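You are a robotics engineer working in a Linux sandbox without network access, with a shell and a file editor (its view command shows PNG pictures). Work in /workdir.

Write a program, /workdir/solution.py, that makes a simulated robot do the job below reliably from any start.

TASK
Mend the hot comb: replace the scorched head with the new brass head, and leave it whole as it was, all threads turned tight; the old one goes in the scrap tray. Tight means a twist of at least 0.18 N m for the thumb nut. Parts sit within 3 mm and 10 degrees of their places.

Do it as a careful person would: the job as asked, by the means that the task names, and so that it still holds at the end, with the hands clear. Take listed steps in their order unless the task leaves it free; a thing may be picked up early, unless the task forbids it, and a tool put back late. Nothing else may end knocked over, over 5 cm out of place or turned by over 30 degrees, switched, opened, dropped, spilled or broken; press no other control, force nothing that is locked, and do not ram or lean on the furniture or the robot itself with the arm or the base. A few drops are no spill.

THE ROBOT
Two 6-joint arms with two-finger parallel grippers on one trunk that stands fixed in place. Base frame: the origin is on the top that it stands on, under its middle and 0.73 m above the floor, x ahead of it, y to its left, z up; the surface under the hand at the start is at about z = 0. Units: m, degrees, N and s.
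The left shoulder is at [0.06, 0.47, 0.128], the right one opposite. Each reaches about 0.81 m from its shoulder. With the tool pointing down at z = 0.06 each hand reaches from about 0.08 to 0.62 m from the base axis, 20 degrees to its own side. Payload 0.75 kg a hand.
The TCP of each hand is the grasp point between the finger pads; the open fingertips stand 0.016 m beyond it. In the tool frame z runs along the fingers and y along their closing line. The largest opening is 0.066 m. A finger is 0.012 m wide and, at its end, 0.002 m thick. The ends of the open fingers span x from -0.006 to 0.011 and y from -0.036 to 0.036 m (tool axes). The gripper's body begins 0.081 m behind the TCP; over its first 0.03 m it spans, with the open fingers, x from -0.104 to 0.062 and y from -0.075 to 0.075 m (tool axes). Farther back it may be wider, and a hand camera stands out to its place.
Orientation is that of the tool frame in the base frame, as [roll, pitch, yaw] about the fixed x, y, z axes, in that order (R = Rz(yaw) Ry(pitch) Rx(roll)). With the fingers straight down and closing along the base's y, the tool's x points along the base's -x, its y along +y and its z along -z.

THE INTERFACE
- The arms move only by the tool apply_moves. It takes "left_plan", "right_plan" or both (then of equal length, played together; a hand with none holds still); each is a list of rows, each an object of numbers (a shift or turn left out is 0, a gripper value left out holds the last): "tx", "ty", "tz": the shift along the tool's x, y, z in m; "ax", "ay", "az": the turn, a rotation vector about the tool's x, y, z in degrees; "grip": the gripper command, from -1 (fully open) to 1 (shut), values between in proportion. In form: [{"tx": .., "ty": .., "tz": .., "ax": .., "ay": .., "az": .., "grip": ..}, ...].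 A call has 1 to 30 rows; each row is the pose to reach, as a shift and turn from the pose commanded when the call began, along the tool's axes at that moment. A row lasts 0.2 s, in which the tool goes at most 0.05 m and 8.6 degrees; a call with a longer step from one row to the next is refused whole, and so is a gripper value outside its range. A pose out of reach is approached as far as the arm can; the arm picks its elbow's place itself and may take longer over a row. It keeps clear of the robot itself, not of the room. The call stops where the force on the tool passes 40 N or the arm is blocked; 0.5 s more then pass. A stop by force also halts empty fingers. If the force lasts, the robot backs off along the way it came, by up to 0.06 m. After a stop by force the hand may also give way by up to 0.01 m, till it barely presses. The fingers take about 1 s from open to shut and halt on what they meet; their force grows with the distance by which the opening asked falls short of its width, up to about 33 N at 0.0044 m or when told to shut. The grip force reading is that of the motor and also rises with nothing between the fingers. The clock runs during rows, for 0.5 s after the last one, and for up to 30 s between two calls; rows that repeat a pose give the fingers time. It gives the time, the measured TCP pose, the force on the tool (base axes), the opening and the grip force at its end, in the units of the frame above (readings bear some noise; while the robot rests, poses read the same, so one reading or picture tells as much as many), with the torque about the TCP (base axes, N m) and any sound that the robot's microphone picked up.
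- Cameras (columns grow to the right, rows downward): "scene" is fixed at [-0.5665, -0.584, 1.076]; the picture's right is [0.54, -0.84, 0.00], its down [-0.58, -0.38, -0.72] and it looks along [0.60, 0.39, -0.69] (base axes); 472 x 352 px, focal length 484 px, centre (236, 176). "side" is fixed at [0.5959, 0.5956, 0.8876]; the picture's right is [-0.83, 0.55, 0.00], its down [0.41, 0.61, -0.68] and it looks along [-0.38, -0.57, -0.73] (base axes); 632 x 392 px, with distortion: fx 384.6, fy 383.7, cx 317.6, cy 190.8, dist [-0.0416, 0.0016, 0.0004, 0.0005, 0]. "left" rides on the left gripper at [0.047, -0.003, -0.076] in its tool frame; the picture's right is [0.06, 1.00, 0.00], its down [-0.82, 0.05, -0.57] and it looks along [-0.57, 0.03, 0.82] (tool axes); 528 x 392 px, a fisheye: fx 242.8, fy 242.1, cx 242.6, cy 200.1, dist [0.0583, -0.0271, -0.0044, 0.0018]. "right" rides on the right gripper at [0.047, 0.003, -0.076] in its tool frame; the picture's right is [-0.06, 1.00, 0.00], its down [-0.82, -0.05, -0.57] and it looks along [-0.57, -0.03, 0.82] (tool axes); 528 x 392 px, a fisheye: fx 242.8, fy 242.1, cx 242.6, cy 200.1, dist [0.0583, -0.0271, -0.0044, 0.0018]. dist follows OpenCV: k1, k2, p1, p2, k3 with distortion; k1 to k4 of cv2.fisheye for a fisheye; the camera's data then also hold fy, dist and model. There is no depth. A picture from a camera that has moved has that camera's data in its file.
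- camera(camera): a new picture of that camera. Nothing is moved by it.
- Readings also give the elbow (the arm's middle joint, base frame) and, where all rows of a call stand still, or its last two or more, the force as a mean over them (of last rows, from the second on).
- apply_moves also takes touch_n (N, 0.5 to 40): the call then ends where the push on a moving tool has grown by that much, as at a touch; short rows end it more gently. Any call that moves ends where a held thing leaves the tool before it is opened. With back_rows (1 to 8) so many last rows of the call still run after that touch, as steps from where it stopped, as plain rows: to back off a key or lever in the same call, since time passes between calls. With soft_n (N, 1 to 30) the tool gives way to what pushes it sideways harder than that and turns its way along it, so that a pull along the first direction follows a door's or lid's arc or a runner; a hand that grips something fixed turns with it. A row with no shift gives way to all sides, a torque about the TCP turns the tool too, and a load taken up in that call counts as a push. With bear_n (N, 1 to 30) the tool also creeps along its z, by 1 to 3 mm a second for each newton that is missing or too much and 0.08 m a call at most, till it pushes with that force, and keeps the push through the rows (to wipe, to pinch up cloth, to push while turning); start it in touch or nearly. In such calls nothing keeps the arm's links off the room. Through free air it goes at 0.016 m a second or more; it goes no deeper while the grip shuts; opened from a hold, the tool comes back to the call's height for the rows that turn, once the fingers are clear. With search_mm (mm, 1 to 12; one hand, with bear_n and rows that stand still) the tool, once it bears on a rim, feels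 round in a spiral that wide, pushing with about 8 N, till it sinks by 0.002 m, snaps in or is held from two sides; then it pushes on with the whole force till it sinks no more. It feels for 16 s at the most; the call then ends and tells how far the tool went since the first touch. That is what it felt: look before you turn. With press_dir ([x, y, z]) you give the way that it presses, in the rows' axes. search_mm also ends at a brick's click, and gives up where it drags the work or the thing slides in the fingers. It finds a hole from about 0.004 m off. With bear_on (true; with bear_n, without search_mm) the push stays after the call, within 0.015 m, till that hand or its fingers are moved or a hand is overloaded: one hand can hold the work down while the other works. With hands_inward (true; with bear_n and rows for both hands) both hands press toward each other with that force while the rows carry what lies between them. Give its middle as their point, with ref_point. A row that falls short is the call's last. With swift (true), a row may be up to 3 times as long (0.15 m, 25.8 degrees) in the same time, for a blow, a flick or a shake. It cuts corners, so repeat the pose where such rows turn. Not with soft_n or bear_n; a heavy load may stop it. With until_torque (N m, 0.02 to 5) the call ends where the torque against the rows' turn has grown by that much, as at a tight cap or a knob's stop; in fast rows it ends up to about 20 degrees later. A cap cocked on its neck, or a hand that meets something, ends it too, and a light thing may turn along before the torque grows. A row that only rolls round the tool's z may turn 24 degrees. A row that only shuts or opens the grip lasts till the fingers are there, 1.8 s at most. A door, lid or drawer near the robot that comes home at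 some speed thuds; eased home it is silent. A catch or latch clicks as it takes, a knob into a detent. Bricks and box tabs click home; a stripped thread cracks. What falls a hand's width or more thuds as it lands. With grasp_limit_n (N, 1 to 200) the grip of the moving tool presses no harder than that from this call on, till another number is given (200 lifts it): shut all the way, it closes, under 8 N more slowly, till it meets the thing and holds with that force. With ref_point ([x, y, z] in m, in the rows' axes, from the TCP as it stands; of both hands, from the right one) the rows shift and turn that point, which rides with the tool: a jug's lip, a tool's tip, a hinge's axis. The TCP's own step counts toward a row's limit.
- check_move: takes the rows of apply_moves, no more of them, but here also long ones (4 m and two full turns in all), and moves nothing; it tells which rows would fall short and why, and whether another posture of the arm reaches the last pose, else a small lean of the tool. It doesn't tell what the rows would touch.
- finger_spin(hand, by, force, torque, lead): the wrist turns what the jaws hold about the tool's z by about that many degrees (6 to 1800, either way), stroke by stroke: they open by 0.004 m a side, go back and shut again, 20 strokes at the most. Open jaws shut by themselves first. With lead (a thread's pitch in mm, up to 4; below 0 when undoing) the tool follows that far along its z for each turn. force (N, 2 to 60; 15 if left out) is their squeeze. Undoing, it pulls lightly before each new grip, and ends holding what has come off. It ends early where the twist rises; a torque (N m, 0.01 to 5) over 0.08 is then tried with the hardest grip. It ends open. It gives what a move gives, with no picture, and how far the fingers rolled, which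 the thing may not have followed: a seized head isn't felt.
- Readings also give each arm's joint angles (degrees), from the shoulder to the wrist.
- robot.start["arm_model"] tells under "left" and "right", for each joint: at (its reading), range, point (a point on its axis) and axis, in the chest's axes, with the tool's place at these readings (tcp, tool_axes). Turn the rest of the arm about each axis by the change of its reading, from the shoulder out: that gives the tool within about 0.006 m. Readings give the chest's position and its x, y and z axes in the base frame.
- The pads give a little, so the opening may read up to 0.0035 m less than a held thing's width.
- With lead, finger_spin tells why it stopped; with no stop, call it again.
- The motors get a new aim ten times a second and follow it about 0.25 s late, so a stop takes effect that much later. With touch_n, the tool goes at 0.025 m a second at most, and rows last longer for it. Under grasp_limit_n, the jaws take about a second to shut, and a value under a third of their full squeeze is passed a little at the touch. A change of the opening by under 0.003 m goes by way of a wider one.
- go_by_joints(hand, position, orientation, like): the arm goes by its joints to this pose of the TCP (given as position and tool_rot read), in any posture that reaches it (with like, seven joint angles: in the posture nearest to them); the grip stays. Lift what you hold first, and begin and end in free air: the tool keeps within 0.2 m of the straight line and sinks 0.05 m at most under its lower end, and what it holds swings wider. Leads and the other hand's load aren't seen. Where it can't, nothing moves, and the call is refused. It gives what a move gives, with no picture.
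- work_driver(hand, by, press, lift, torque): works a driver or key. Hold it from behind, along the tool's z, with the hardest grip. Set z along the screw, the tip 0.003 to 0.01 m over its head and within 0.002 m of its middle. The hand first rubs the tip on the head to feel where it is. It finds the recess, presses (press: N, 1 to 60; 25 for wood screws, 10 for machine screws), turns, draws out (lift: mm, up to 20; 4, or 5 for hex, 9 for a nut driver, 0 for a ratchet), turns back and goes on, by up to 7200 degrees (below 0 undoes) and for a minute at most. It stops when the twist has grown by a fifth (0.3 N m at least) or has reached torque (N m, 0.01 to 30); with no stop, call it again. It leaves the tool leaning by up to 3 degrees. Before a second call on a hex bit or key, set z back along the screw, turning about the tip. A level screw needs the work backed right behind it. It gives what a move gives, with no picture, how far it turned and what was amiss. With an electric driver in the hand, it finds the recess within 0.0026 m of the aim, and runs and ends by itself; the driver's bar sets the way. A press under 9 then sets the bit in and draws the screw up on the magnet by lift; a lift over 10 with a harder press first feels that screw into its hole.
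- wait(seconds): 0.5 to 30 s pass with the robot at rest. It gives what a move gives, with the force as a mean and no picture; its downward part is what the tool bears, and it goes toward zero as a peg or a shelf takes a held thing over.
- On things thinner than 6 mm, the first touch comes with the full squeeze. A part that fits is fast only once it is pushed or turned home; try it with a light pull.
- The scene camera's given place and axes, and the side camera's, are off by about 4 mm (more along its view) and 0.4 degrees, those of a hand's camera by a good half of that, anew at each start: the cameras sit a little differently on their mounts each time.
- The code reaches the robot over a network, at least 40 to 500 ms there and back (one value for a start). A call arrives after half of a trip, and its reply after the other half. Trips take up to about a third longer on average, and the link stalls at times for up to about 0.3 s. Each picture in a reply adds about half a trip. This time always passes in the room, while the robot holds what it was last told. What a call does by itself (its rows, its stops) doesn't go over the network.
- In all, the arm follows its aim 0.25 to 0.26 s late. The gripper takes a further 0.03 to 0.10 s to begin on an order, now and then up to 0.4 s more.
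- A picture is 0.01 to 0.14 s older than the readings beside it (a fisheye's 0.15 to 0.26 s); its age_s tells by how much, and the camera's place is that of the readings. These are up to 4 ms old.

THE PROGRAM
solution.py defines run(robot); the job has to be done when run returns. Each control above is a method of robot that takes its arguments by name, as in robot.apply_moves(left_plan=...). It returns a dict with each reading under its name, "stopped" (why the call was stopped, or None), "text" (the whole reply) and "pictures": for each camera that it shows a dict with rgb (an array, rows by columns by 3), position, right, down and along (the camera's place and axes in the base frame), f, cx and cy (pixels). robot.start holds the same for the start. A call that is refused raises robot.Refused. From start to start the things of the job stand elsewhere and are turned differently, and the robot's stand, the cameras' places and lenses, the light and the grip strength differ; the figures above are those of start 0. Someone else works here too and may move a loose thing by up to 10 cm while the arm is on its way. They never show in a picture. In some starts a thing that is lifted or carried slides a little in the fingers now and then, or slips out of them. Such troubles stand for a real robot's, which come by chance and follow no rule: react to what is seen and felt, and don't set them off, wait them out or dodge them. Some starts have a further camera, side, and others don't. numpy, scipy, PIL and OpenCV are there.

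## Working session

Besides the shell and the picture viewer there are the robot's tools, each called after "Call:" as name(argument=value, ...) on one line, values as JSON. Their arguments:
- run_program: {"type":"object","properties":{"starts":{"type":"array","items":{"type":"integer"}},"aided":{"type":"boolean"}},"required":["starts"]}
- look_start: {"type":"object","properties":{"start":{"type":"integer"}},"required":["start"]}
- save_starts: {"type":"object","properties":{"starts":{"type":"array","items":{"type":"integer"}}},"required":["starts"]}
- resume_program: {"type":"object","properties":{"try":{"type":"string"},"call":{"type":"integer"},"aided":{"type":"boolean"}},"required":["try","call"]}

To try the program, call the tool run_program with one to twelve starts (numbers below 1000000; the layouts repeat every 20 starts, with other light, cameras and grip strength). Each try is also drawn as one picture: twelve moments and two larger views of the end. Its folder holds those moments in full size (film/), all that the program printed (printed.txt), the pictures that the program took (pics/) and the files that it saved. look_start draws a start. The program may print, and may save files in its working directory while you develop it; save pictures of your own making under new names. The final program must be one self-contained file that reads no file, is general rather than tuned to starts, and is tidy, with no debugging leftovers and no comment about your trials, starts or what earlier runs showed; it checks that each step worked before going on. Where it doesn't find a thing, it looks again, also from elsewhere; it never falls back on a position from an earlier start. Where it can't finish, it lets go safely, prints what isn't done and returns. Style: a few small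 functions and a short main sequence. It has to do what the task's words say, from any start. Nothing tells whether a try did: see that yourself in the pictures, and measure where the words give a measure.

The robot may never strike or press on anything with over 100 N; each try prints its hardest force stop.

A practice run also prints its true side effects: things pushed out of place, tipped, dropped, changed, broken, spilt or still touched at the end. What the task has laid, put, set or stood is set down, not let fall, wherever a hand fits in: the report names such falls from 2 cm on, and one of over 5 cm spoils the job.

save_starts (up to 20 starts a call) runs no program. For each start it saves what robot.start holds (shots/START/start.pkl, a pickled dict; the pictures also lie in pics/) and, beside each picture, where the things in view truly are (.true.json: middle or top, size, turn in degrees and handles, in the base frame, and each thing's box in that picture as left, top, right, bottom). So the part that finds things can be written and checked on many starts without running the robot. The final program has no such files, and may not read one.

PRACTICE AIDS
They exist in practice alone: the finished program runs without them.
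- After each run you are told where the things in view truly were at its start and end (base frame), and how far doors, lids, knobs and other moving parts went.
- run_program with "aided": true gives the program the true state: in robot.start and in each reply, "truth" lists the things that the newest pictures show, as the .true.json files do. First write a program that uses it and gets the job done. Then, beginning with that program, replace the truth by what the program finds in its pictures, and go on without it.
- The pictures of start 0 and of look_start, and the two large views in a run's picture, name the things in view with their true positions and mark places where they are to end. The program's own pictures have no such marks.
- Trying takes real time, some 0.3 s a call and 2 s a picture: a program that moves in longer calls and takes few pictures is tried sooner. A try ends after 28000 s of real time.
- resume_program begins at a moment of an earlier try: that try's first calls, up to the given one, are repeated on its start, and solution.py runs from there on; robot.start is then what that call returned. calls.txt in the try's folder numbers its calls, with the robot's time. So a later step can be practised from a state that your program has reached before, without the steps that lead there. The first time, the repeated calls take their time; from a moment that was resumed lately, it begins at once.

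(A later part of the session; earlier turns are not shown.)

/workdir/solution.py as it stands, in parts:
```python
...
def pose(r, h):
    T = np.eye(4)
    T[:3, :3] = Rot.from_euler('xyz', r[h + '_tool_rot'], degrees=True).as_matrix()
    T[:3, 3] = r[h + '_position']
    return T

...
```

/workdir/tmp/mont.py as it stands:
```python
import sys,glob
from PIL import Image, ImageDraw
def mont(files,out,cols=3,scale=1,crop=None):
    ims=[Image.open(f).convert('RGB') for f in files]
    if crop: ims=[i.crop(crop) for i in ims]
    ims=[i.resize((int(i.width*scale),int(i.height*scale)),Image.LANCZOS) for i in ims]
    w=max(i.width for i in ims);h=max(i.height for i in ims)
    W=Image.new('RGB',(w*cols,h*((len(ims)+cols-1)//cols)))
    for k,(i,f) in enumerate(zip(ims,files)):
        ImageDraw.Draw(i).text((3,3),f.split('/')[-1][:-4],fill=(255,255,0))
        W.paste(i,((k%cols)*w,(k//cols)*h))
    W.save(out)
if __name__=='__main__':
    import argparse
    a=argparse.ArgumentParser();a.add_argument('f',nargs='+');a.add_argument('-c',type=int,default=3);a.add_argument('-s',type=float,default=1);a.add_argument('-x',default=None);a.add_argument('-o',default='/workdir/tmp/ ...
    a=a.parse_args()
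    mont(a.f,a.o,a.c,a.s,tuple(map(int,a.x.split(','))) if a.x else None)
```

View /workdir/tmp/a.png

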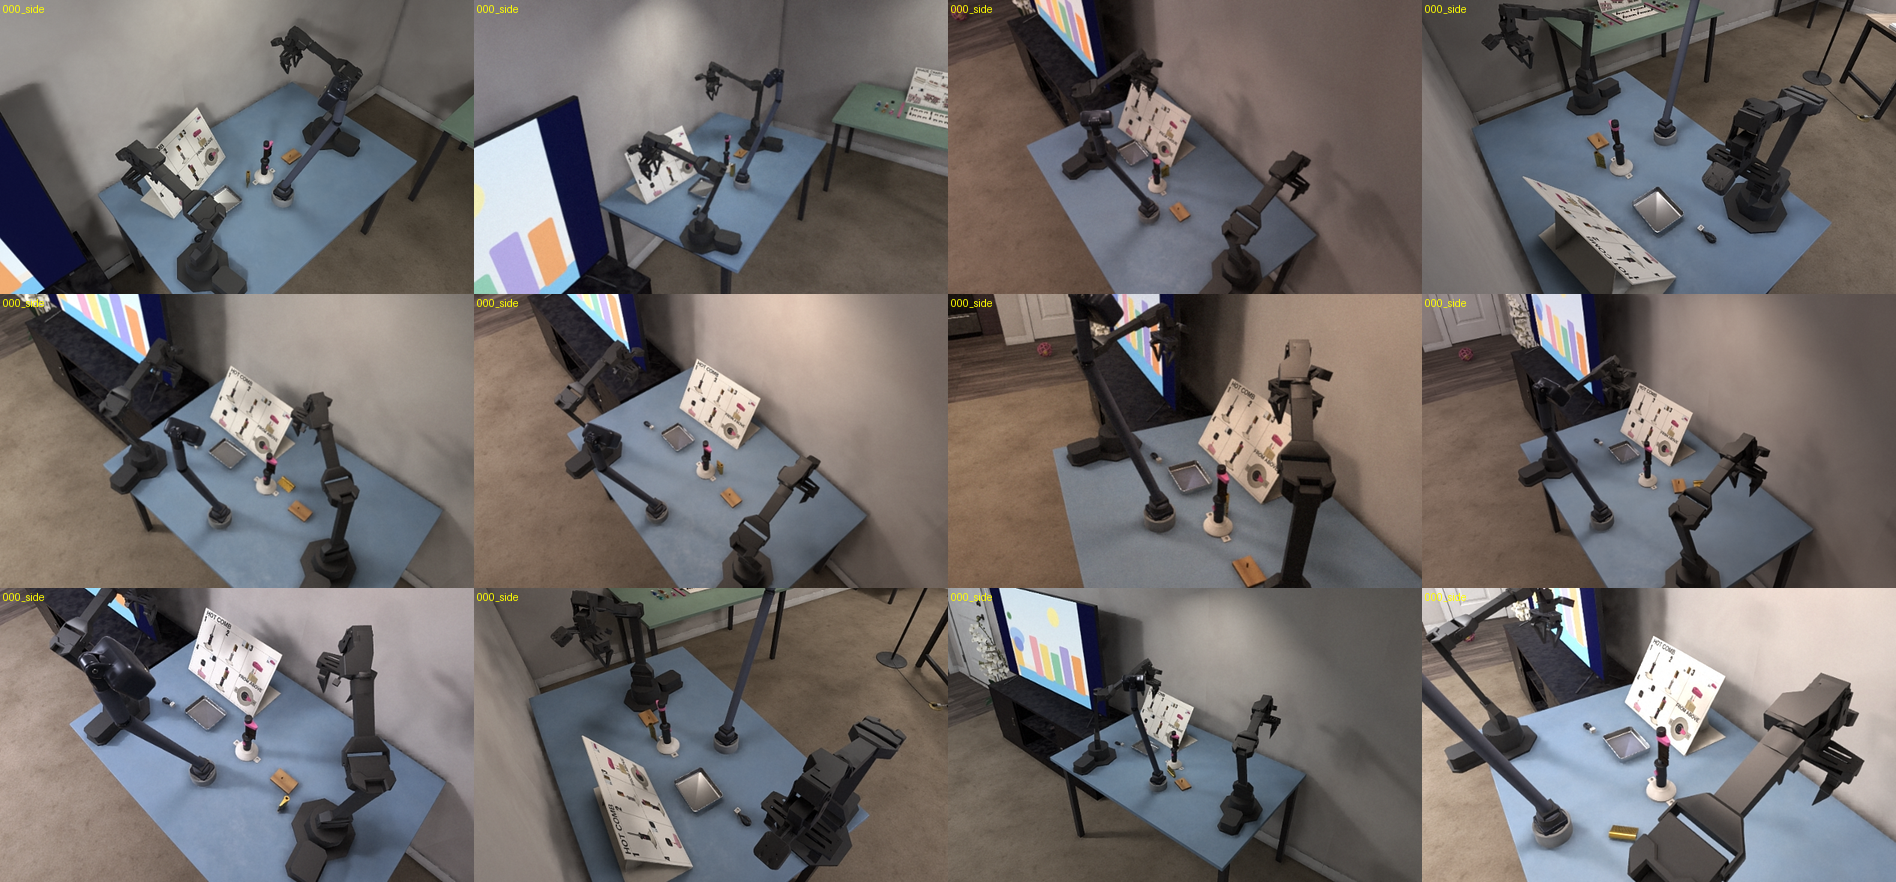

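```bash
cd /workdir; python3 tmp/mont.py $(for i in 0 1 3 4 6 9 11 14 15 16 18 19; do echo shots/$i/pics/000_right.png; done) -c 3 -s 2.5 -x 125,130,365,200
```

```text
(no output)
```

View /workdir/tmp/a.png

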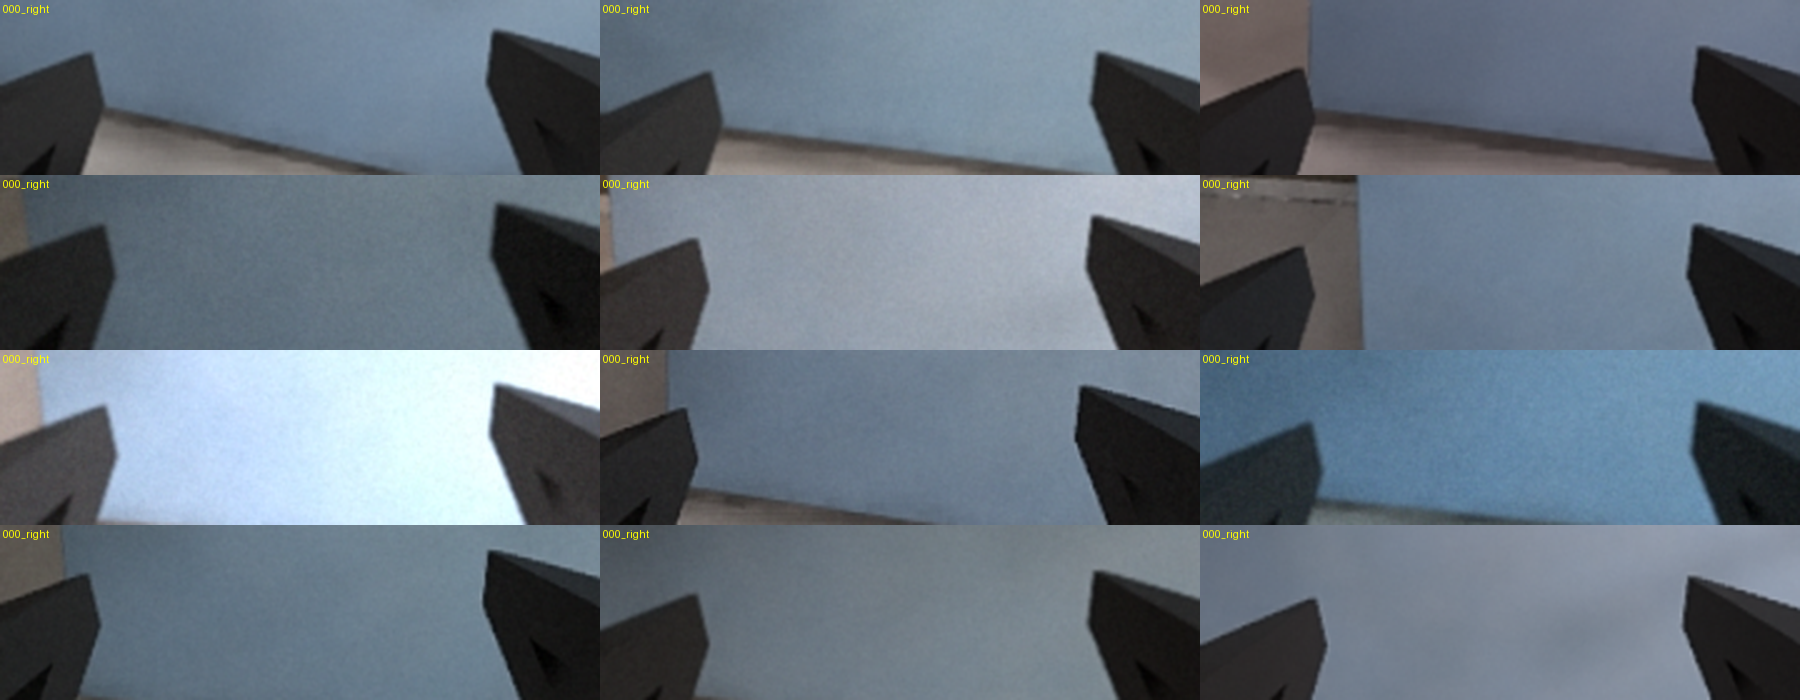

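```bash
mkdir -p /workdir/dev; cd /workdir/dev; cat > geo.py <<'E'
import cv2
import numpy as np
from scipy.spatial import ConvexHull
from scipy.spatial.transform import Rotation

UP = np.array([0.0, 0.0, 1.0])
MM = 0.001


def frame(position=(0, 0, 0), rotation=np.eye(3)):
    pose = np.eye(4)
    pose[:3, :3], pose[:3, 3] = rotation, position
    return pose


def shift(x=0.0, y=0.0, z=0.0):
    return frame((x, y, z))


def turn(axes, *degrees):
    return frame(rotation=Rotation.from_euler(axes, degrees if len(axes) > 1 else degrees[0], degrees=True).as_matrix())


def nudge(step):
    """Pose from a shift (m) and a rotation vector (degrees)."""
    return frame(step[:3], Rotation.from_rotvec(step[3:], degrees=True).as_matrix())


def step_of(pose):
    return np.r_[pose[:3, 3], Rotation.from_matrix(pose[:3, :3]).as_rotvec(degrees=True)]


def inv(pose):
    return frame(-pose[:3, :3].T @ pose[:3, 3], pose[:3, :3].T)


def apply(pose, points):
    return np.asarray(points) @ pose[:3, :3].T + pose[:3, 3]


def unit(v):
    return v / np.maximum(np.linalg.norm(v, axis=-1, keepdims=True), 1e-12)


class Solid:
    """A convex body, from its corner points in mm."""

    def __init__(self, points):
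        self.points = np.asarray(points, float) * MM
        hull = ConvexHull(self.points)
        face, corner = np.nonzero(hull.neighbors > np.arange(len(hull.neighbors))[:, None])
        pairs = np.c_[face, hull.neighbors[face, corner]]
        bend = np.sum(hull.equations[pairs[:, 0], :3] * hull.equations[pairs[:, 1], :3], axis=1)
        keep = bend < 0.99999
        self.ends = np.c_[hull.simplices[face, (corner + 1) % 3], hull.simplices[face, (corner + 2) % 3]][keep]
        self.sides, self.sharp = hull.equations[pairs[keep]], bend[keep] < 0.5
        self.planes = np.unique(hull.equations.round(7), axis=0)

    def edges(self, eye, creases):
        facing = self.sides @ np.r_[eye, 1] > 0
        return self.ends[(facing[:, 0] != facing[:, 1]) | (creases & self.sharp & facing.all(axis=1))]

    def hides(self, eye, points):
        """Whether the sight lines from eye to the points pass through this body."""
        gap = self.planes @ np.r_[eye, 1] + 0.3 * MM
        rate = (points - eye) @ self.planes[:, :3].T
        at = -gap / np.where(np.abs(rate) < 1e-12, 1e-12, rate)
        return np.where(rate < 0, at, 0).max(axis=1) < np.where(rate >= 0, at, 1).min(axis=1)


def ring(radius, z, x=0.0, n=36):
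    a = np.arange(n) * 2 * np.pi / n
    return np.c_[x + radius * np.cos(a), radius * np.sin(a), np.full(n, z)]


def lathe(*profile):
    return Solid(np.vstack([ring(r, z) for r, z in profile]))


def prism(half_outline, z0, z1):
    return Solid([(x, side * y, z) for x, y in half_outline for side in (1, -1) for z in (z0, z1)])


class View:
    """A picture and its camera."""

    def __init__(self, picture):
        self.rgb = np.asarray(picture['rgb'])
        axes = Rotation.from_matrix(np.c_[picture['right'], picture['down'], picture['along']]).as_matrix()
        self.pose = frame(picture['position'], axes)
        f = picture['f']
        self.lens = np.array([[f, 0, picture['cx']], [0, picture.get('fy', f), picture['cy']], [0, 0, 1]], float)
        self.fisheye = picture.get('model') == 'fisheye'
        self.dist = np.asarray(picture.get('dist', np.zeros(5)), float)
        self.image = cv2.GaussianBlur(np.sqrt(self.rgb.astype(np.float32) + 8), (0, 0), 0.6)

    def pixels(self, points):
        """Where points (camera axes) appear."""
        x, y, z = np.moveaxis(points, -1, 0)
        r = np.maximum(np.hypot(x, y), 1e-9)
        if self.fisheye:
            a = np.arctan2(r, z)
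            scale = a * np.polyval(np.r_[self.dist[::-1], 1], a * a) / r
        else:
            z = np.maximum(z, 1e-3)
            scale = np.polyval(np.r_[self.dist[1::-1], 1], np.minimum((r / z) ** 2, 2)) / z
        return np.stack([x * scale * self.lens[0, 0] + self.lens[0, 2], y * scale * self.lens[1, 1] + self.lens[1, 2]], -1)

    def rays(self, pixels):
        """Unit sight lines (camera axes) through pixels."""
        pixels = np.asarray(pixels, float).reshape(-1, 1, 2)
        undistort = cv2.fisheye.undistortPoints if self.fisheye else cv2.undistortPoints
        flat = undistort(pixels, self.lens, self.dist).reshape(-1, 2)
        return unit(np.c_[flat, np.ones(len(flat))])

    def sample(self, pixels, image=None):
        pixels = pixels.astype(np.float32)
        return cv2.remap(self.image if image is None else image, pixels[..., 0], pixels[..., 1], cv2.INTER_LINEAR, borderMode=cv2.BORDER_REPLICATE)
E
cat > /workdir/tmp/util.py <<'E'
import sys, json, pickle, glob
sys.path[:0]=['/workdir/dev','/workdir/tmp']
from geo import *
from PIL import Image
np.set_printoptions(precision=4,suppress=True,linewidth=200)
def load(path):
    p=json.load(open(path.replace('.png','.json'))); p['rgb']=np.asarray(Image.open(path).convert('RGB')); return p
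def draw(view, pts, crop=None, scale=3, cols=None, pad=15):
    """pts: list of Nx2 arrays"""
    if crop is None:
        a=np.vstack(pts); h,w=view.rgb.shape[:2]
        crop=(int(max(0,a[:,0].min()-pad)),int(max(0,a[:,1].min()-pad)),int(min(w,a[:,0].max()+pad)),int(min(h,a[:,1].max()+pad)))
    x0,y0,x1,y1=crop
    im=cv2.resize(view.rgb[y0:y1,x0:x1],None,fx=scale,fy=scale,interpolation=cv2.INTER_CUBIC)
    cols=cols or [(0,255,0),(255,0,0),(255,255,0),(0,255,255),(255,0,255)]
    for k,P in enumerate(pts):
        for x,y in P:
            cv2.circle(im,(int(round((x-x0+.5)*scale-.5)),int(round((y-y0+.5)*scale-.5))),1 if scale>2 else 0,cols[k%len(cols)],-1)
    return im
def sheet(ims,out='/workdir/tmp/a.png',width=1900):
    rows=[[]];x=0
    for i in ims:
        if x+i.shape[1]>width and rows[-1]: rows.append([]);x=0
        rows[-1].append(i);x+=i.shape[1]+4
    H=sum(max(i.shape[0] for i in r)+4 for r in rows); W=max(sum(i.shape[1]+4 for i in r) for r in rows)
    S=np.zeros((H,W,3),np.uint8);y=0
    for r in rows:
        x=0
        for i in r: S[y:y+i.shape[0],x:x+i.shape[1]]=i;x+=i.shape[1]+4
        y+=max(i.shape[0] for i in r)+4
    Image.fromarray(S).save(out)
E
cat > /workdir/tmp/t1.py <<'E'
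from util import *
def model():
    return [lathe((45,0),(45,8),(25,30)), lathe((14.5,30),(16,60),(16,85),(14.5,115)), lathe((21,115),(21,121)), lathe((8,121),(8,135)),
      lathe((9,135),(9,207)), prism([(7,5),(36,2)],135,207), Solid(np.vstack([ring(13.5,z) for z in (207,219)]+[ring(8,z,30.5) for z in (207,219)])), lathe((11.5,219),(11.5,239)),
      prism([(-65,10),(65,10)],0,3)]
def outline(view,solids,T,sp=2):
    eye=inv(T)[:3,3]; P=[]
    for s in solids:
        for a,b in s.points[s.edges(eye,True)]:
            n=int(np.linalg.norm(np.diff(view.pixels(apply(T,np.array([a,b]))),axis=0))/sp)+1
            P+= [a+(b-a)*(i+.5)/n for i in range(n)]
    P=np.array(P); ok=np.ones(len(P),bool)
    for s in solids: ok&=~s.hides(eye,P)
    return P[ok]
ims=[]
comb=shift(.246,-.085)@turn('z',-100)
for n in ['003','010','014','018','021','025','032']:
    v=View(load(f'/workdir/runs/002_start7/pics/{n}_right.png'))
    T=inv(v.pose)@comb
    ims.append(draw(v,[v.pixels(apply(T,outline(v,model(),T)))],scale=2.2,pad=30))
v=View(load(f'/workdir/shots/5/pics/000_scene.png'));T=inv(v.pose)@comb
ims.append(draw(v,[v.pixels(apply(T,outline(v,model(),T)))],scale=5))
sheet(ims)
E
cd /workdir/tmp; python3 t1.py
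```

```text
(no output)
```

View /workdir/tmp/a.png

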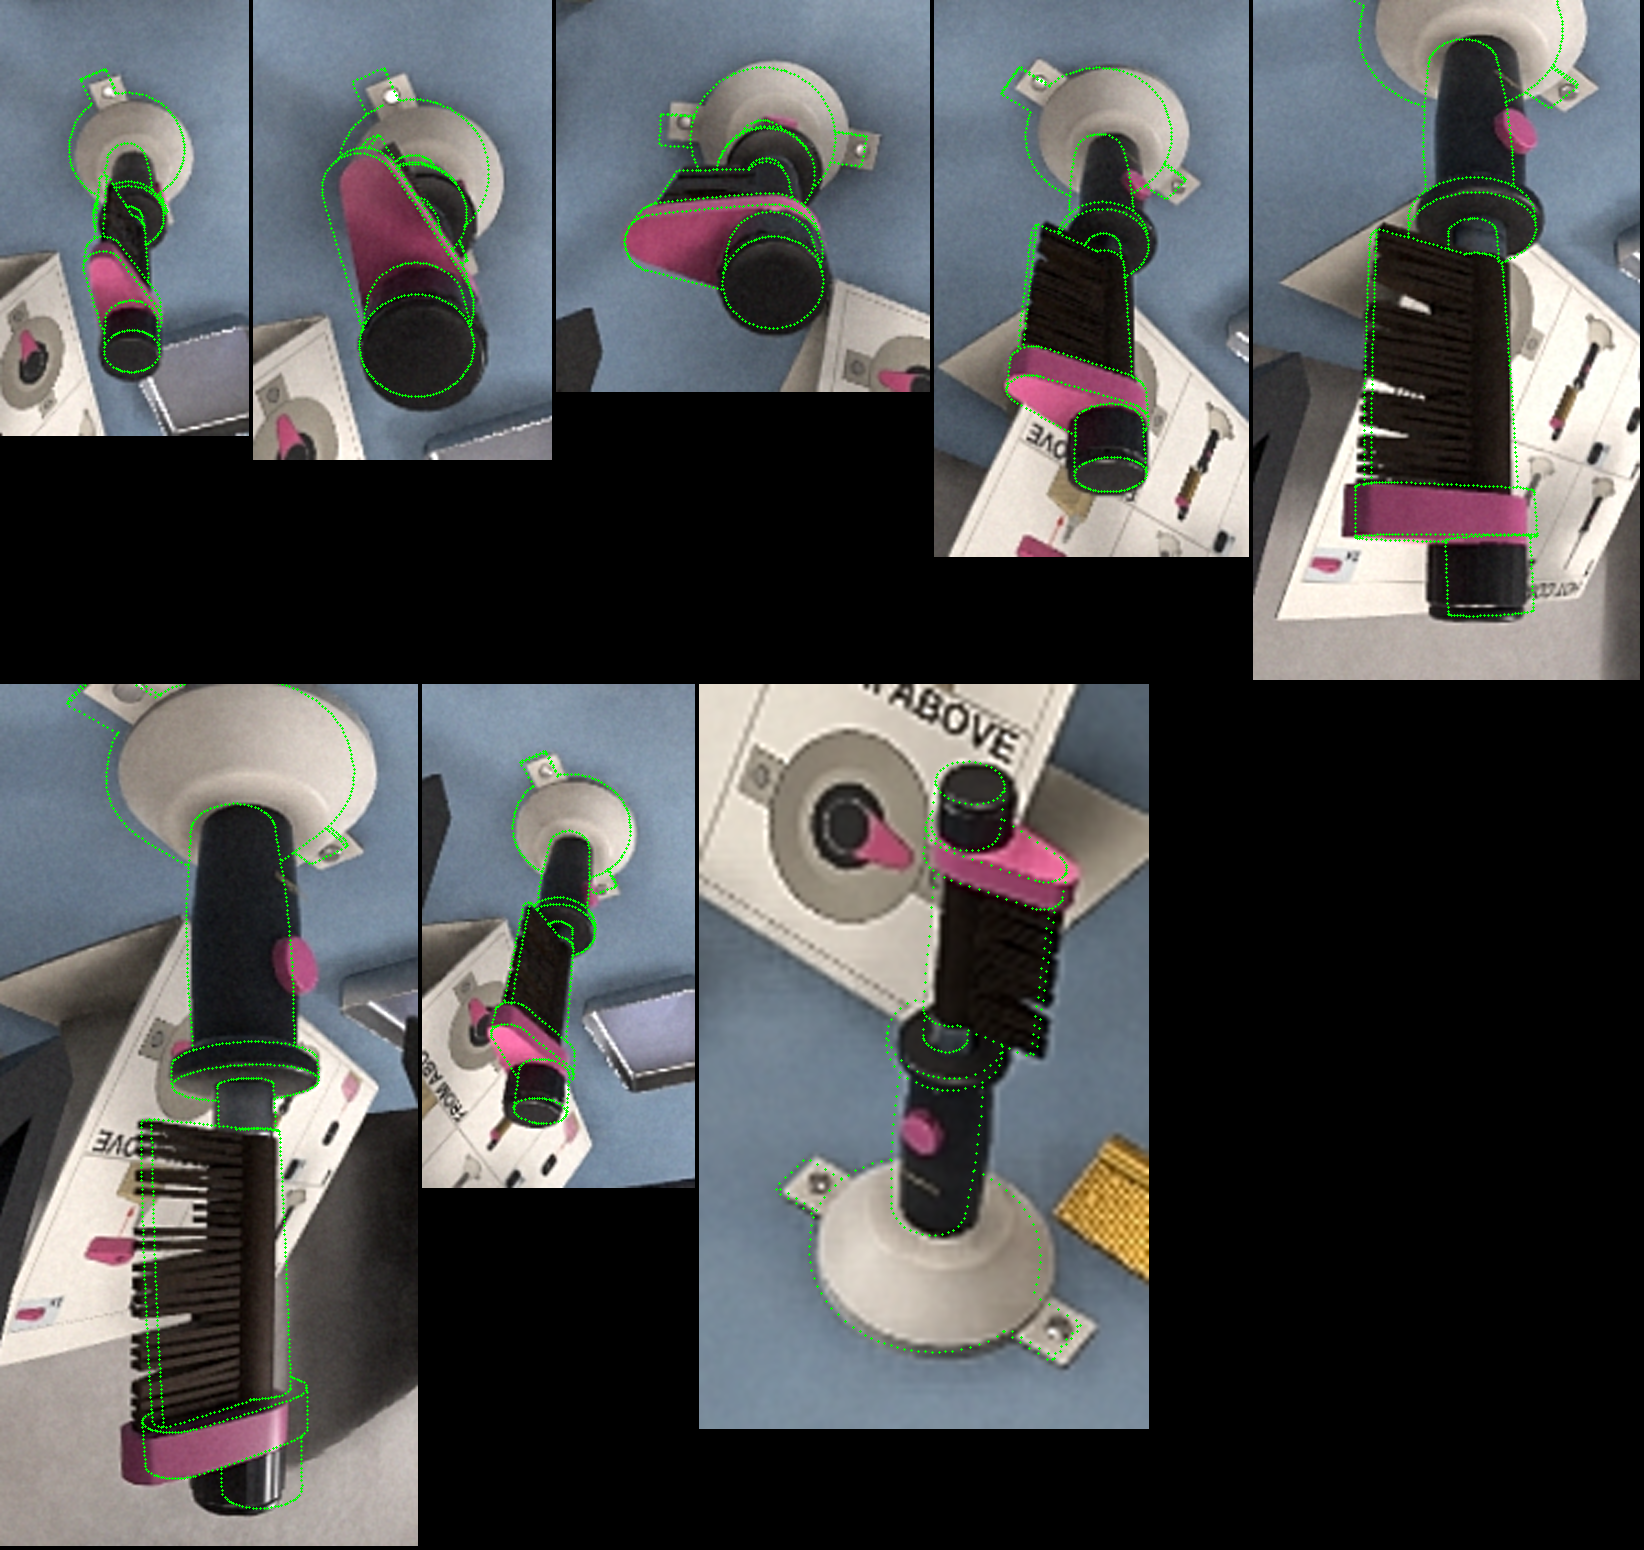

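```bash
cd /workdir/dev; cat > fit.py <<'E'
from geo import *


def outline(view, solids, pose, blockers=(), spacing=2.0):
    """Points along the visible edges of solids at pose (camera axes), and the edges' normals in the picture."""
    eye = inv(pose)[:3, 3]
    ends = np.vstack([s.points[s.edges(eye, True)] for s in solids])
    length = np.linalg.norm(np.diff(view.pixels(apply(pose, ends)), axis=1)[:, 0], axis=1)
    run = np.cumsum(np.minimum(length, 400))
    marks = np.arange(spacing / 2, run[-1], spacing)
    index = np.searchsorted(run, marks)
    share = (run[index] - marks) / np.minimum(length[index], 400)
    along = ends[index, 1] - ends[index, 0]
    points = ends[index, 0] + along * share[:, None]
    seen = apply(pose, points)
    pixels = view.pixels(seen)
    keep = np.all((pixels > 3) & (pixels < np.array(view.rgb.shape[1::-1]) - 4), axis=1) & (seen[:, 2] > 0.35 * np.linalg.norm(seen, axis=1))
    for solid in solids:
        keep &= ~solid.hides(eye, points)
    for others, place in blockers:
        for solid in others:
            keep &= ~solid.hides(inv(place)[:3, 3], apply(inv(place), seen))
    tangent = unit(view.pixels(apply(pose, points + unit(along) * 0.1 * MM)) - pixels)
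    outline.last = (index[keep], share[keep])
    return points[keep], tangent[keep][:, ::-1] * [1, -1]


def nearest_edges(view, pixels, normals, reach):
    """Offset along each normal to the likeliest edge within reach (px), and how distinct it is (0 to 1)."""
    steps = np.arange(-reach - 1.5, reach + 1.51, 0.5)
    line = pixels[:, None] + normals[:, None] * steps[:, None]
    across = normals[:, None, ::-1] * [1, -1]
    profile = sum(view.sample(line + k * across) for k in (-1, 0, 1)) / 3
    slope = np.linalg.norm(profile[:, 4:] - profile[:, :-4], axis=2)
    before, here, after = slope[:, :-2], slope[:, 1:-1], slope[:, 2:]
    steps = steps[3:-3]
    merit = here / (here + 1.5) * ((here >= before) & (here > after)) * np.exp(-(steps / reach) ** 2)
    best = np.arange(len(pixels)), merit.argmax(axis=1)
    fine = 0.25 * (before[best] - after[best]) / np.minimum(before[best] - 2 * here[best] + after[best], -1e-6)
    distinct = np.clip((here[best] - 0.35) / 1.2, 0, 1) * (merit[best] > 0)
    return steps[best[1]] + np.clip(fine, -0.25, 0.25), distinct


def refine(view, solids, guess, spread, blockers=(), start=None, reaches=(7, 5, 4, 3, 2.5, 2, 2)):
    """Fit a pose (camera axes) to the picture's edges. spread: how far off guess may be, in its own axes (mm, degrees).

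    Returns the pose and the share of the outline that the picture confirms."""
    spread = np.asarray(spread, float) * [MM, MM, MM, 1, 1, 1]
    x = np.zeros(6) if start is None else step_of(inv(guess) @ start) / spread
    for reach in reaches:
        pose = guess @ nudge(x * spread)
        points, normals = outline(view, solids, pose, blockers)
        if len(points) < 12:
            return pose, 0.0
        pixels = view.pixels(apply(pose, points))
        offset, distinct = nearest_edges(view, pixels, normals, reach)
        moved = [view.pixels(apply(guess @ nudge((x + d) * spread), points)) for d in np.eye(6) * 1e-3]
        jacobian = np.sum((np.array(moved) - pixels) * normals, axis=2).T / 1e-3
        step = np.zeros(6)
        for scale in (reach / 2, reach / 3, reach / 4):
            weight = distinct / (1 + ((offset - jacobian @ step) / scale) ** 2) ** 2 / (2.5 * scale) ** 2
            step = np.linalg.solve(jacobian.T * weight @ jacobian + np.eye(6), jacobian.T * weight @ offset - x)
        x = x + step
    return guess @ nudge(x * spread), float(np.mean(distinct * np.exp(-(offset - jacobian @ step) ** 2)))


def edge_maps(view):
    """Edge strength (0 to 1) in eight directions, less the strength across each."""
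    if not hasattr(view, 'maps'):
        gx, gy = (cv2.Sobel(view.image, cv2.CV_32F, k, 1 - k) / 4 for k in (1, 0))
        slopes = np.array([np.linalg.norm(gx * np.cos(a) + gy * np.sin(a), axis=2) for a in np.arange(8) * np.pi / 8])
        clear = np.clip((slopes - 1.5 * np.roll(slopes, 4, axis=0)) / 1.5, 0, 1).astype(np.float32)
        view.maps = np.array([cv2.GaussianBlur(m, (0, 0), 1.3) for m in clear])
    return view.maps


def slide(view, solids, pose, reach, blockers=(), count=3):
    """Slide the outline over the picture by up to reach px; the best matches as (score, pose)."""
    points, normals = outline(view, solids, pose, blockers, 3.0)
    if len(points) < 8:
        return []
    pixels = view.pixels(apply(pose, points))
    kinds = np.round(np.arctan2(normals[:, 1], normals[:, 0]) * 8 / np.pi).astype(int) % 8
    maps = np.pad(edge_maps(view), ((0, 0), (reach, reach), (reach, reach)))
    score = sum(maps[k, v:v + 2 * reach + 1, u:u + 2 * reach + 1] for k, (u, v) in zip(kinds, pixels.round().astype(int))) / len(points)
    rows, cols = np.nonzero(score == cv2.dilate(score, np.ones((7, 7))))
    found = []
    for i in np.argsort(-score[rows, cols])[:count]:
        old, new = view.rays([pixels.mean(axis=0), pixels.mean(axis=0) + (cols[i] - reach, rows[i] - reach)])
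        found.append((score[rows[i], cols[i]], frame(rotation=Rotation.from_rotvec(np.cross(old, new)).as_matrix()) @ pose))
    return found
E
cat > /workdir/tmp/shape.py <<'E'
"""offline: joint fit of shape parameters and per-view poses"""
from util import *
import fit as F
def shape_fit(views, poses, build, P, free, blockers=None, iters=(4,3,3,2,2,2), spread=(20,20,20,5,5,5), which=None):
    """build(P, k) -> list of point arrays (mm)"""
    P=dict(P); poses=list(poses)
    for reach in iters:
        n=len(free); H=np.eye(n)*1/3**2; g=np.zeros(n); keep=[]
        for k,v in enumerate(views):
            solids=[Solid(a) for a in build(P,k)]
            bl=blockers[k] if blockers else ()
            poses[k],sc=F.refine(v,solids,poses[k],spread,bl,reaches=(reach,reach))
            T=poses[k]
            pts,nrm=F.outline(v,solids,T,bl); idx,share=F.outline.last
            eye=inv(T)[:3,3]; E=[s.edges(eye,True) for s in solids]
            def pts_of(Q):
                e=np.vstack([np.asarray(a,float)[ed]*MM for a,ed in zip(build(Q,k),E)])[idx]
                return e[:,0]+(e[:,1]-e[:,0])*share[:,None]
            px=v.pixels(apply(T,pts)); off,dis=F.nearest_edges(v,px,nrm,reach)
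            Js=np.array([np.sum((v.pixels(apply(T,pts_of({**P,f:P[f]+.01})))-px)*nrm,1)/.01 for f in free]).T
            Jp=np.array([np.sum((v.pixels(apply(T@nudge(d*[MM,MM,MM,1,1,1]),pts))-px)*nrm,1)/.01 for d in np.eye(6)*.01]).T
            w=dis/(1+(off/(reach/2.5))**2)**2
            A=Jp.T*w@Jp+np.diag(1/np.array(spread,float)**2); B=Jp.T*w@Js
            H+=Js.T*w@Js-B.T@np.linalg.solve(A,B); g+=Js.T*w@off-B.T@np.linalg.solve(A,Jp.T*w@off)
            keep.append((A,B,sc))
        d=np.linalg.solve(H,g)
        for f,x in zip(free,d): P[f]+=x
        for k,(A,B,sc) in enumerate(keep): poses[k]=poses[k]@nudge(-np.linalg.solve(A,B@d)*[MM,MM,MM,1,1,1])
    sd=np.sqrt(np.diag(np.linalg.inv(H)))
    print('scores',np.round([k[2] for k in keep],2))
    print(', '.join(f'{f}={P[f]:.2f}({s:.2f})' for f,s in zip(free,sd)))
    return P,poses
def L(*prof): return np.vstack([ring(r,z) for r,z in prof])
def PR(half,z0,z1): return np.array([(x,s*y,z) for x,y in half for s in (1,-1) for z in (z0,z1)])
def show(views,poses,build,P,blockers=None,scale=3,out='/workdir/tmp/a.png',sp=3):
    ims=[]
    for k,v in enumerate(views):
        s=[Solid(a) for a in build(P,k)]
        pts,_=F.outline(v,s,poses[k],blockers[k] if blockers else (),sp)
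        ims.append(draw(v,[v.pixels(apply(poses[k],pts))],scale=scale,pad=8))
    sheet(ims,out)
E
cat > /workdir/tmp/t2.py <<'E'
from shape import *
P=dict(fr=45,fz=8,fr2=25,fz2=30,h0=14.5,h1=16,h2=16,h3=14.5,hz=30,cr=21,cz0=115,cz1=121,er=8,sr=9,gr=12,gr2=7,gx=32,nr=11.5,ll=67,lw=11,lz=3,tx=36)
def build(P,k):
    g=type('g',(),P)
    return [L((g.fr,0),(g.fr,g.fz),(g.fr2,g.fz2)),L((g.h0,g.hz),(g.h1,60),(g.h2,85),(g.h3,g.cz0)),L((g.cr,g.cz0),(g.cr,g.cz1)),L((g.er,g.cz1),(g.er,135)),
      L((g.sr,135),(g.sr,207)),PR([(7,5),(g.tx,2)],135,207),np.vstack([ring(g.gr,z) for z in (207,219)]+[ring(g.gr2,z,g.gx) for z in (207,219)]),L((g.nr,219),(g.nr,239)),PR([(-g.ll,g.lw),(g.ll,g.lw)],0,g.lz)]
comb=shift(.246,-.085)@turn('z',-100)
views=[View(load(f'/workdir/runs/002_start7/pics/{n}_right.png')) for n in ['003','007','010','014','018','021','025','029','032']]
S=[Solid(a) for a in build(P,0)]
poses=[]
for v in views:
    T=inv(v.pose)@comb
    c=F.slide(v,S,T,30)
    r=[F.refine(v,S,T,(20,20,20,5,5,5),start=p) for s,p in c]
    print([round(s,2) for s,p in c],[round(s,2) for p,s in r])
    poses.append(max(r,key=lambda a:a[1])[0])
P,poses=shape_fit(views,poses,build,P,list(P))
for v,T in zip(views,poses):
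    true=comb@inv(T); print((true[:3,3]-v.pose[:3,3])*1e3, step_of(true@inv(v.pose))[3:])
show(views[2:7],poses[2:7],build,P,scale=3)
E
cd /workdir/tmp; time python3 t2.py
```

```text
[np.float32(0.49), np.float32(0.22), np.float32(0.14)] [0.64, 0.24, 0.17]
[np.float32(0.54), np.float32(0.17), np.float32(0.16)] [0.6, 0.2, 0.22]
[np.float32(0.51), np.float32(0.16), np.float32(0.15)] [0.53, 0.19, 0.18]
[np.float32(0.48), np.float32(0.18), np.float32(0.15)] [0.58, 0.29, 0.22]
[np.float32(0.4), np.float32(0.21), np.float32(0.21)] [0.6, 0.25, 0.28]
[np.float32(0.33), np.float32(0.32), np.float32(0.19)] [0.6, 0.6, 0.27]
[np.float32(0.29), np.float32(0.27), np.float32(0.22)] [0.39, 0.36, 0.28]
[np.float32(0.46), np.float32(0.15), np.float32(0.15)] [0.59, 0.22, 0.18]
[np.float32(0.45), np.float32(0.25), np.float32(0.18)] [0.64, 0.3, 0.22]
scores [0.77 0.7  0.73 0.73 0.72 0.68 0.5  0.73 0.75]
fr=46.24(0.12), fz=5.87(0.50), fr2=26.09(2.04), fz2=29.22(2.20), h0=15.16(0.16), h1=16.72(0.14), h2=16.27(0.19), h3=13.75(0.40), hz=29.11(0.42), cr=20.74(0.08), cz0=113.17(0.16), cz1=118.56(0.13), er=7.94(0.18), sr=9.34(0.08), gr=13.39(0.08), gr2=6.24(0.09), gx=32.91(0.18), nr=12.30(0.07), ll=66.34(0.18), lw=12.08(0.10), lz=0.47(0.45), tx=35.84(0.13)
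[ 0.6716 -1.0369  1.4937] [-1.6661 -0.8205  2.4859]
[ 0.368   0.1158 -1.0555] [-1.6203 -0.8584  2.3827]
[ 0.6537 -0.3228 -1.1587] [-1.6291 -0.8392  2.4906]
[-1.8054  1.3042 -2.4523] [-1.6826 -0.7131  2.1451]
[ 0.3147 -0.7771 -1.4951] [-2.2445 -1.3327  2.2938]
[ 1.6129 -0.8539 -2.4234] [-2.5394 -1.8806  1.9614]
[ 1.8794 -1.3927 -1.3641] [-2.0099 -1.4712  1.2796]
[ 1.6666 -1.8497  0.0308] [-1.8409 -1.1661  2.7226]
[ 0.8444 -2.6882  1.3289] [-1.638  -1.0176  2.7288]
real	0m5.974s
user	0m5.349s
sys	0m0.314s
```

View /workdir/tmp/a.png

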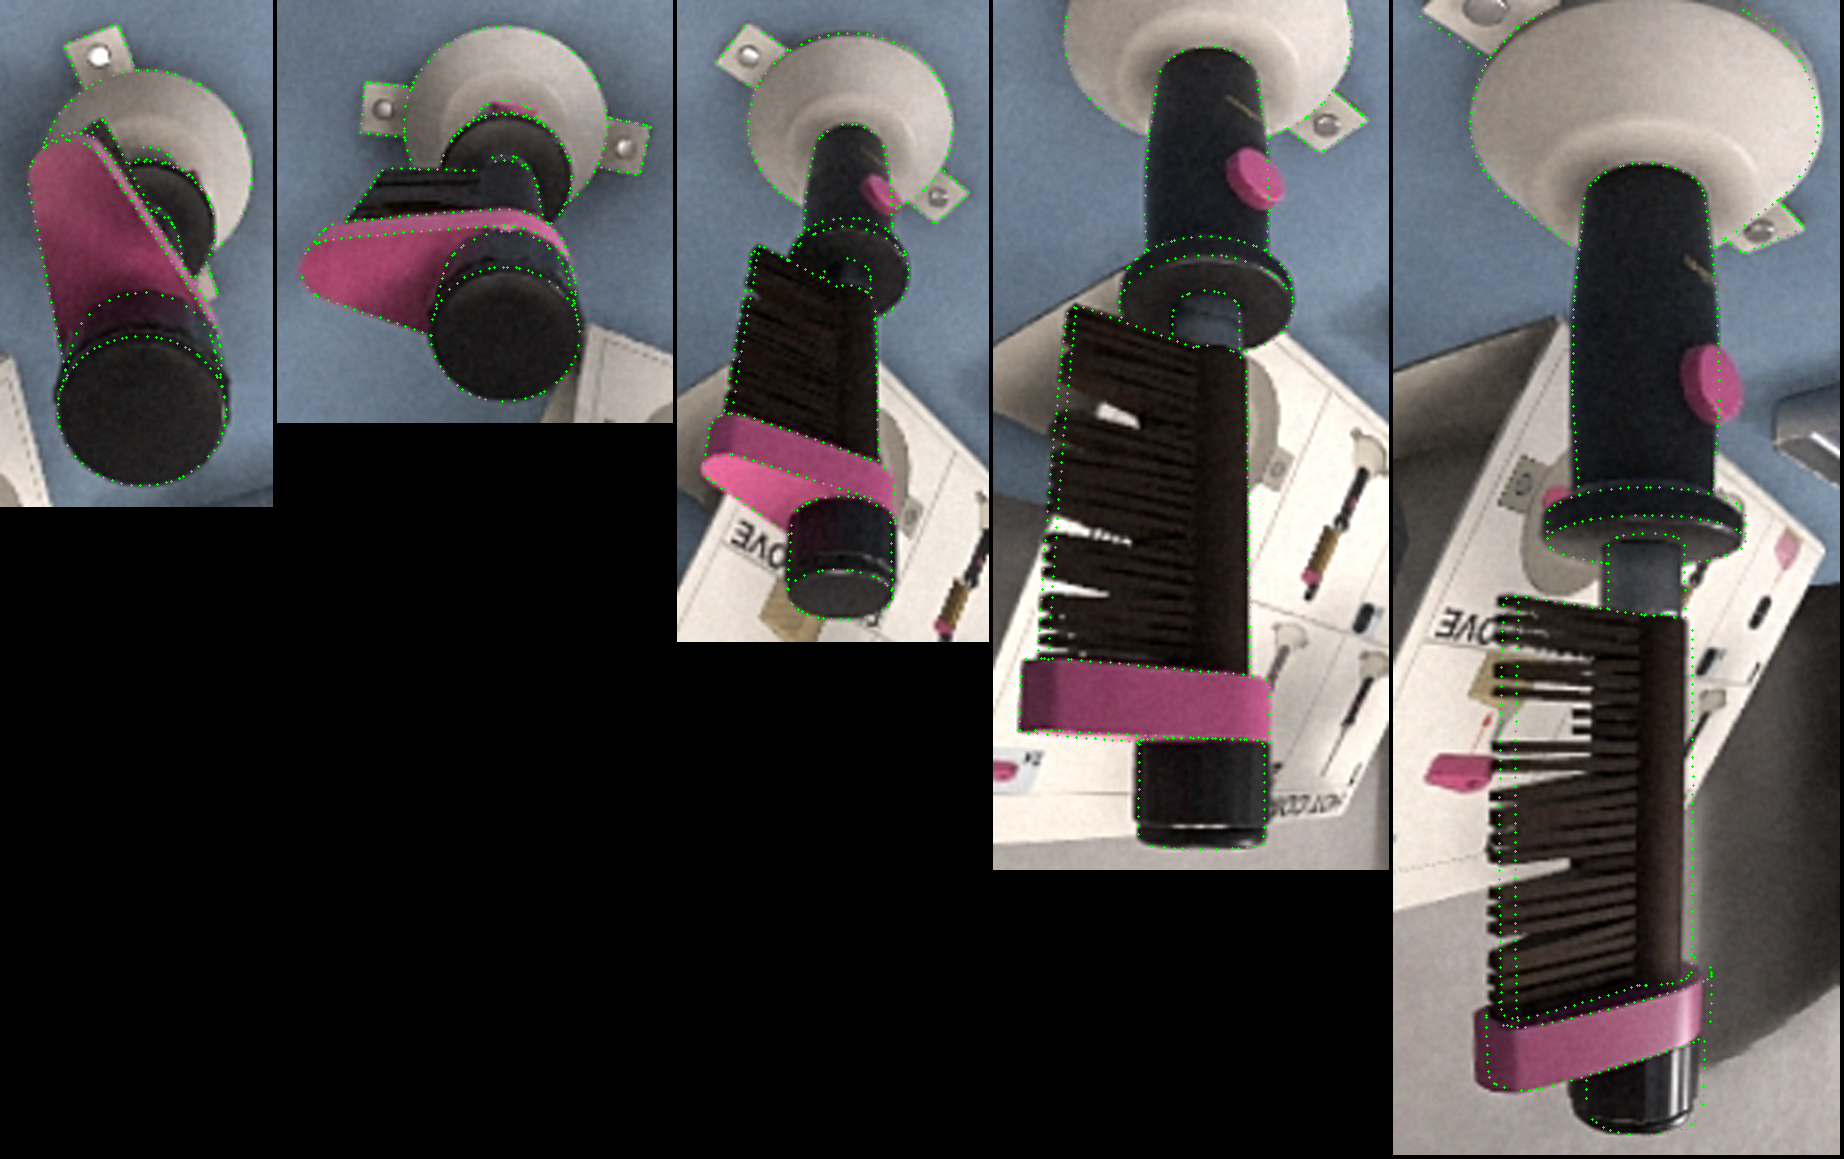

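```bash
cd /workdir; cat > dev/exp_base.py <<'E'
import sys, pickle
sys.path[:0]=['/workdir/dev','/workdir/tmp']
from geo import *
import fit as F
np.set_printoptions(precision=2,suppress=True,linewidth=200)
KEYS=('tx','ty','tz','ax','ay','az')
def pose(r, h): return frame(r[h+'_position'],Rotation.from_euler('xyz', r[h + '_tool_rot'], degrees=True).as_matrix())
def aim(p,az,tilt=0,roll=0): return shift(*p)@turn('ZY',az,-tilt)@turn('y',180)@turn('z',roll)
def mmdeg(T): return step_of(T)*[1e3,1e3,1e3,1,1,1]
class Arm:
    def __init__(s, robot, h):
        s.robot, s.h, s.r = robot, h, robot.start
        s.cmd=s.T; s.log=[]
    @property
    def T(s): return pose(s.r, s.h)
    def g(s,k): return s.r[s.h+'_'+k]
    def rows(s, steps, grip=None, **kw):
        rows=[dict(zip(KEYS,map(float,x))) for x in steps]
        if grip is not None:
            for r in rows: r['grip']=grip
        s.r=s.robot.apply_moves(**{s.h+'_plan':rows},**kw)
        s.cmd=s.cmd@nudge(np.array(steps[-1],float))
        return s.r
    def by(s,x,step=0.04,hold=0,**kw):
        x=np.array(x,float)
        n=int(max(1,np.ceil(np.linalg.norm(x[:3])/step),np.ceil(np.linalg.norm(x[3:])/8)))
        return s.rows([x*(i+1)/n for i in range(n)]+[x]*hold,**kw)
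    def go(s,T,**kw): return s.by(step_of(inv(s.T)@T),**kw)
    def gocmd(s,T,**kw): return s.by(step_of(inv(s.cmd)@T),**kw)
    def snap(s,tag=None):
        p=s.robot.camera(camera=s.h); v=View(p['pictures'][s.h])
        s.log.append(dict(tag=tag,r=s.r,pic=p['pictures'][s.h],truth=p.get('truth'),h=s.h)); return v
    def say(s,tag=''):
        print(tag,'t',s.r['time'],'p',np.array(s.g('position'))*1e3,'F',s.g('force'),'M',s.g('moment'),'w',s.g('grip_width'),s.g('gripper_force'),'stop:',s.r['stopped'], s.extra())
    def extra(s):
        return [l for l in s.r['text'].split('\n') if not l.startswith(('left','right','chest','time'))]
def L(*prof): return np.vstack([ring(r,z) for r,z in prof])
FOOT=[lathe((46.2,0),(46.2,6),(26,29)),lathe((15.2,29),(16.7,60),(16.3,85),(14,113.2)),lathe((20.7,113.2),(20.7,118.6)),lathe((8,118.6),(8,135)),prism([(-66.3,12),(66.3,12)],0,1)]
HEAD=[lathe((9.2,0),(9.2,72)),prism([(7,5),(36,2)],0,72)]
GUARD=[Solid(np.vstack([ring(13.4,z) for z in (0,12)]+[ring(6.2,z,32.9) for z in (0,12)]))]
NUT=[lathe((12.3,0),(12.3,20))]
def up(solids,z): return [Solid(s.points/MM+[0,0,z]) for s in solids]
COMB=FOOT+up(HEAD,135)+up(GUARD,207)+up(NUT,219)
def see(v,solids,T,spread=(20,20,20,5,5,5),reach=35,blockers=()):
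    c=F.slide(v,solids,T,reach,blockers)
    r=[F.refine(v,solids,T,spread,blockers,start=p,reaches=(10,8,6,4,3,2.5,2,2)) for s,p in c]
    return max(r,key=lambda a:a[1])
def truths(r): return {t['name']:t for t in r['truth']}
E
cat > solution.py <<'E'
import sys; sys.path.insert(0,'/workdir/dev')
from exp_base import *
def run(robot):
    tr=truths(robot.start); c=np.array(tr['thumb nut']['centre']); comb=shift(c[0],c[1])@turn('z',-100)
    A=Arm(robot,'right')
    G=aim(c+[0,0,.045],60)
    A.gocmd(G)
    def rep(tag,pic=False):
        s=''
        if pic:
            v=A.snap(); T,sc=see(v,COMB,inv(v.pose)@comb)
            true=comb@inv(T)@inv(v.pose)@A.T
            s=f'true-read {mmdeg(inv(A.T)@true)} {sc:.2f}'
        print(tag,'cmd',mmdeg(inv(G)@A.cmd)[:3],'read',mmdeg(inv(G)@A.T),s)
    rep('first',1)
    for ax in range(3):
        for sg,n in ((1,5),(-1,8),(1,3)):
            for i in range(n):
                x=np.zeros(6);x[ax]=sg*.002;A.rows([x]);rep(f'ax{ax}',i==n-1)
    for k in range(4):
        rng=np.random.default_rng(k); x=np.r_[rng.normal(0,.015,3),0,0,0]; x[2]=-abs(x[2]); A.by(x); A.by(-x); rep('back',1)
        st=[]
        for i in range(14):
            a=.012*(1-i/14)*(-1)**i
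            st.append([a*.6,a*.6,a*.6,a*100,a*100,a*100])
        A.rows(st+[np.zeros(6)]); rep('shaken',1)
    A.r=robot.wait(seconds=3); rep('wait')
E
```

```text
(no output)
```

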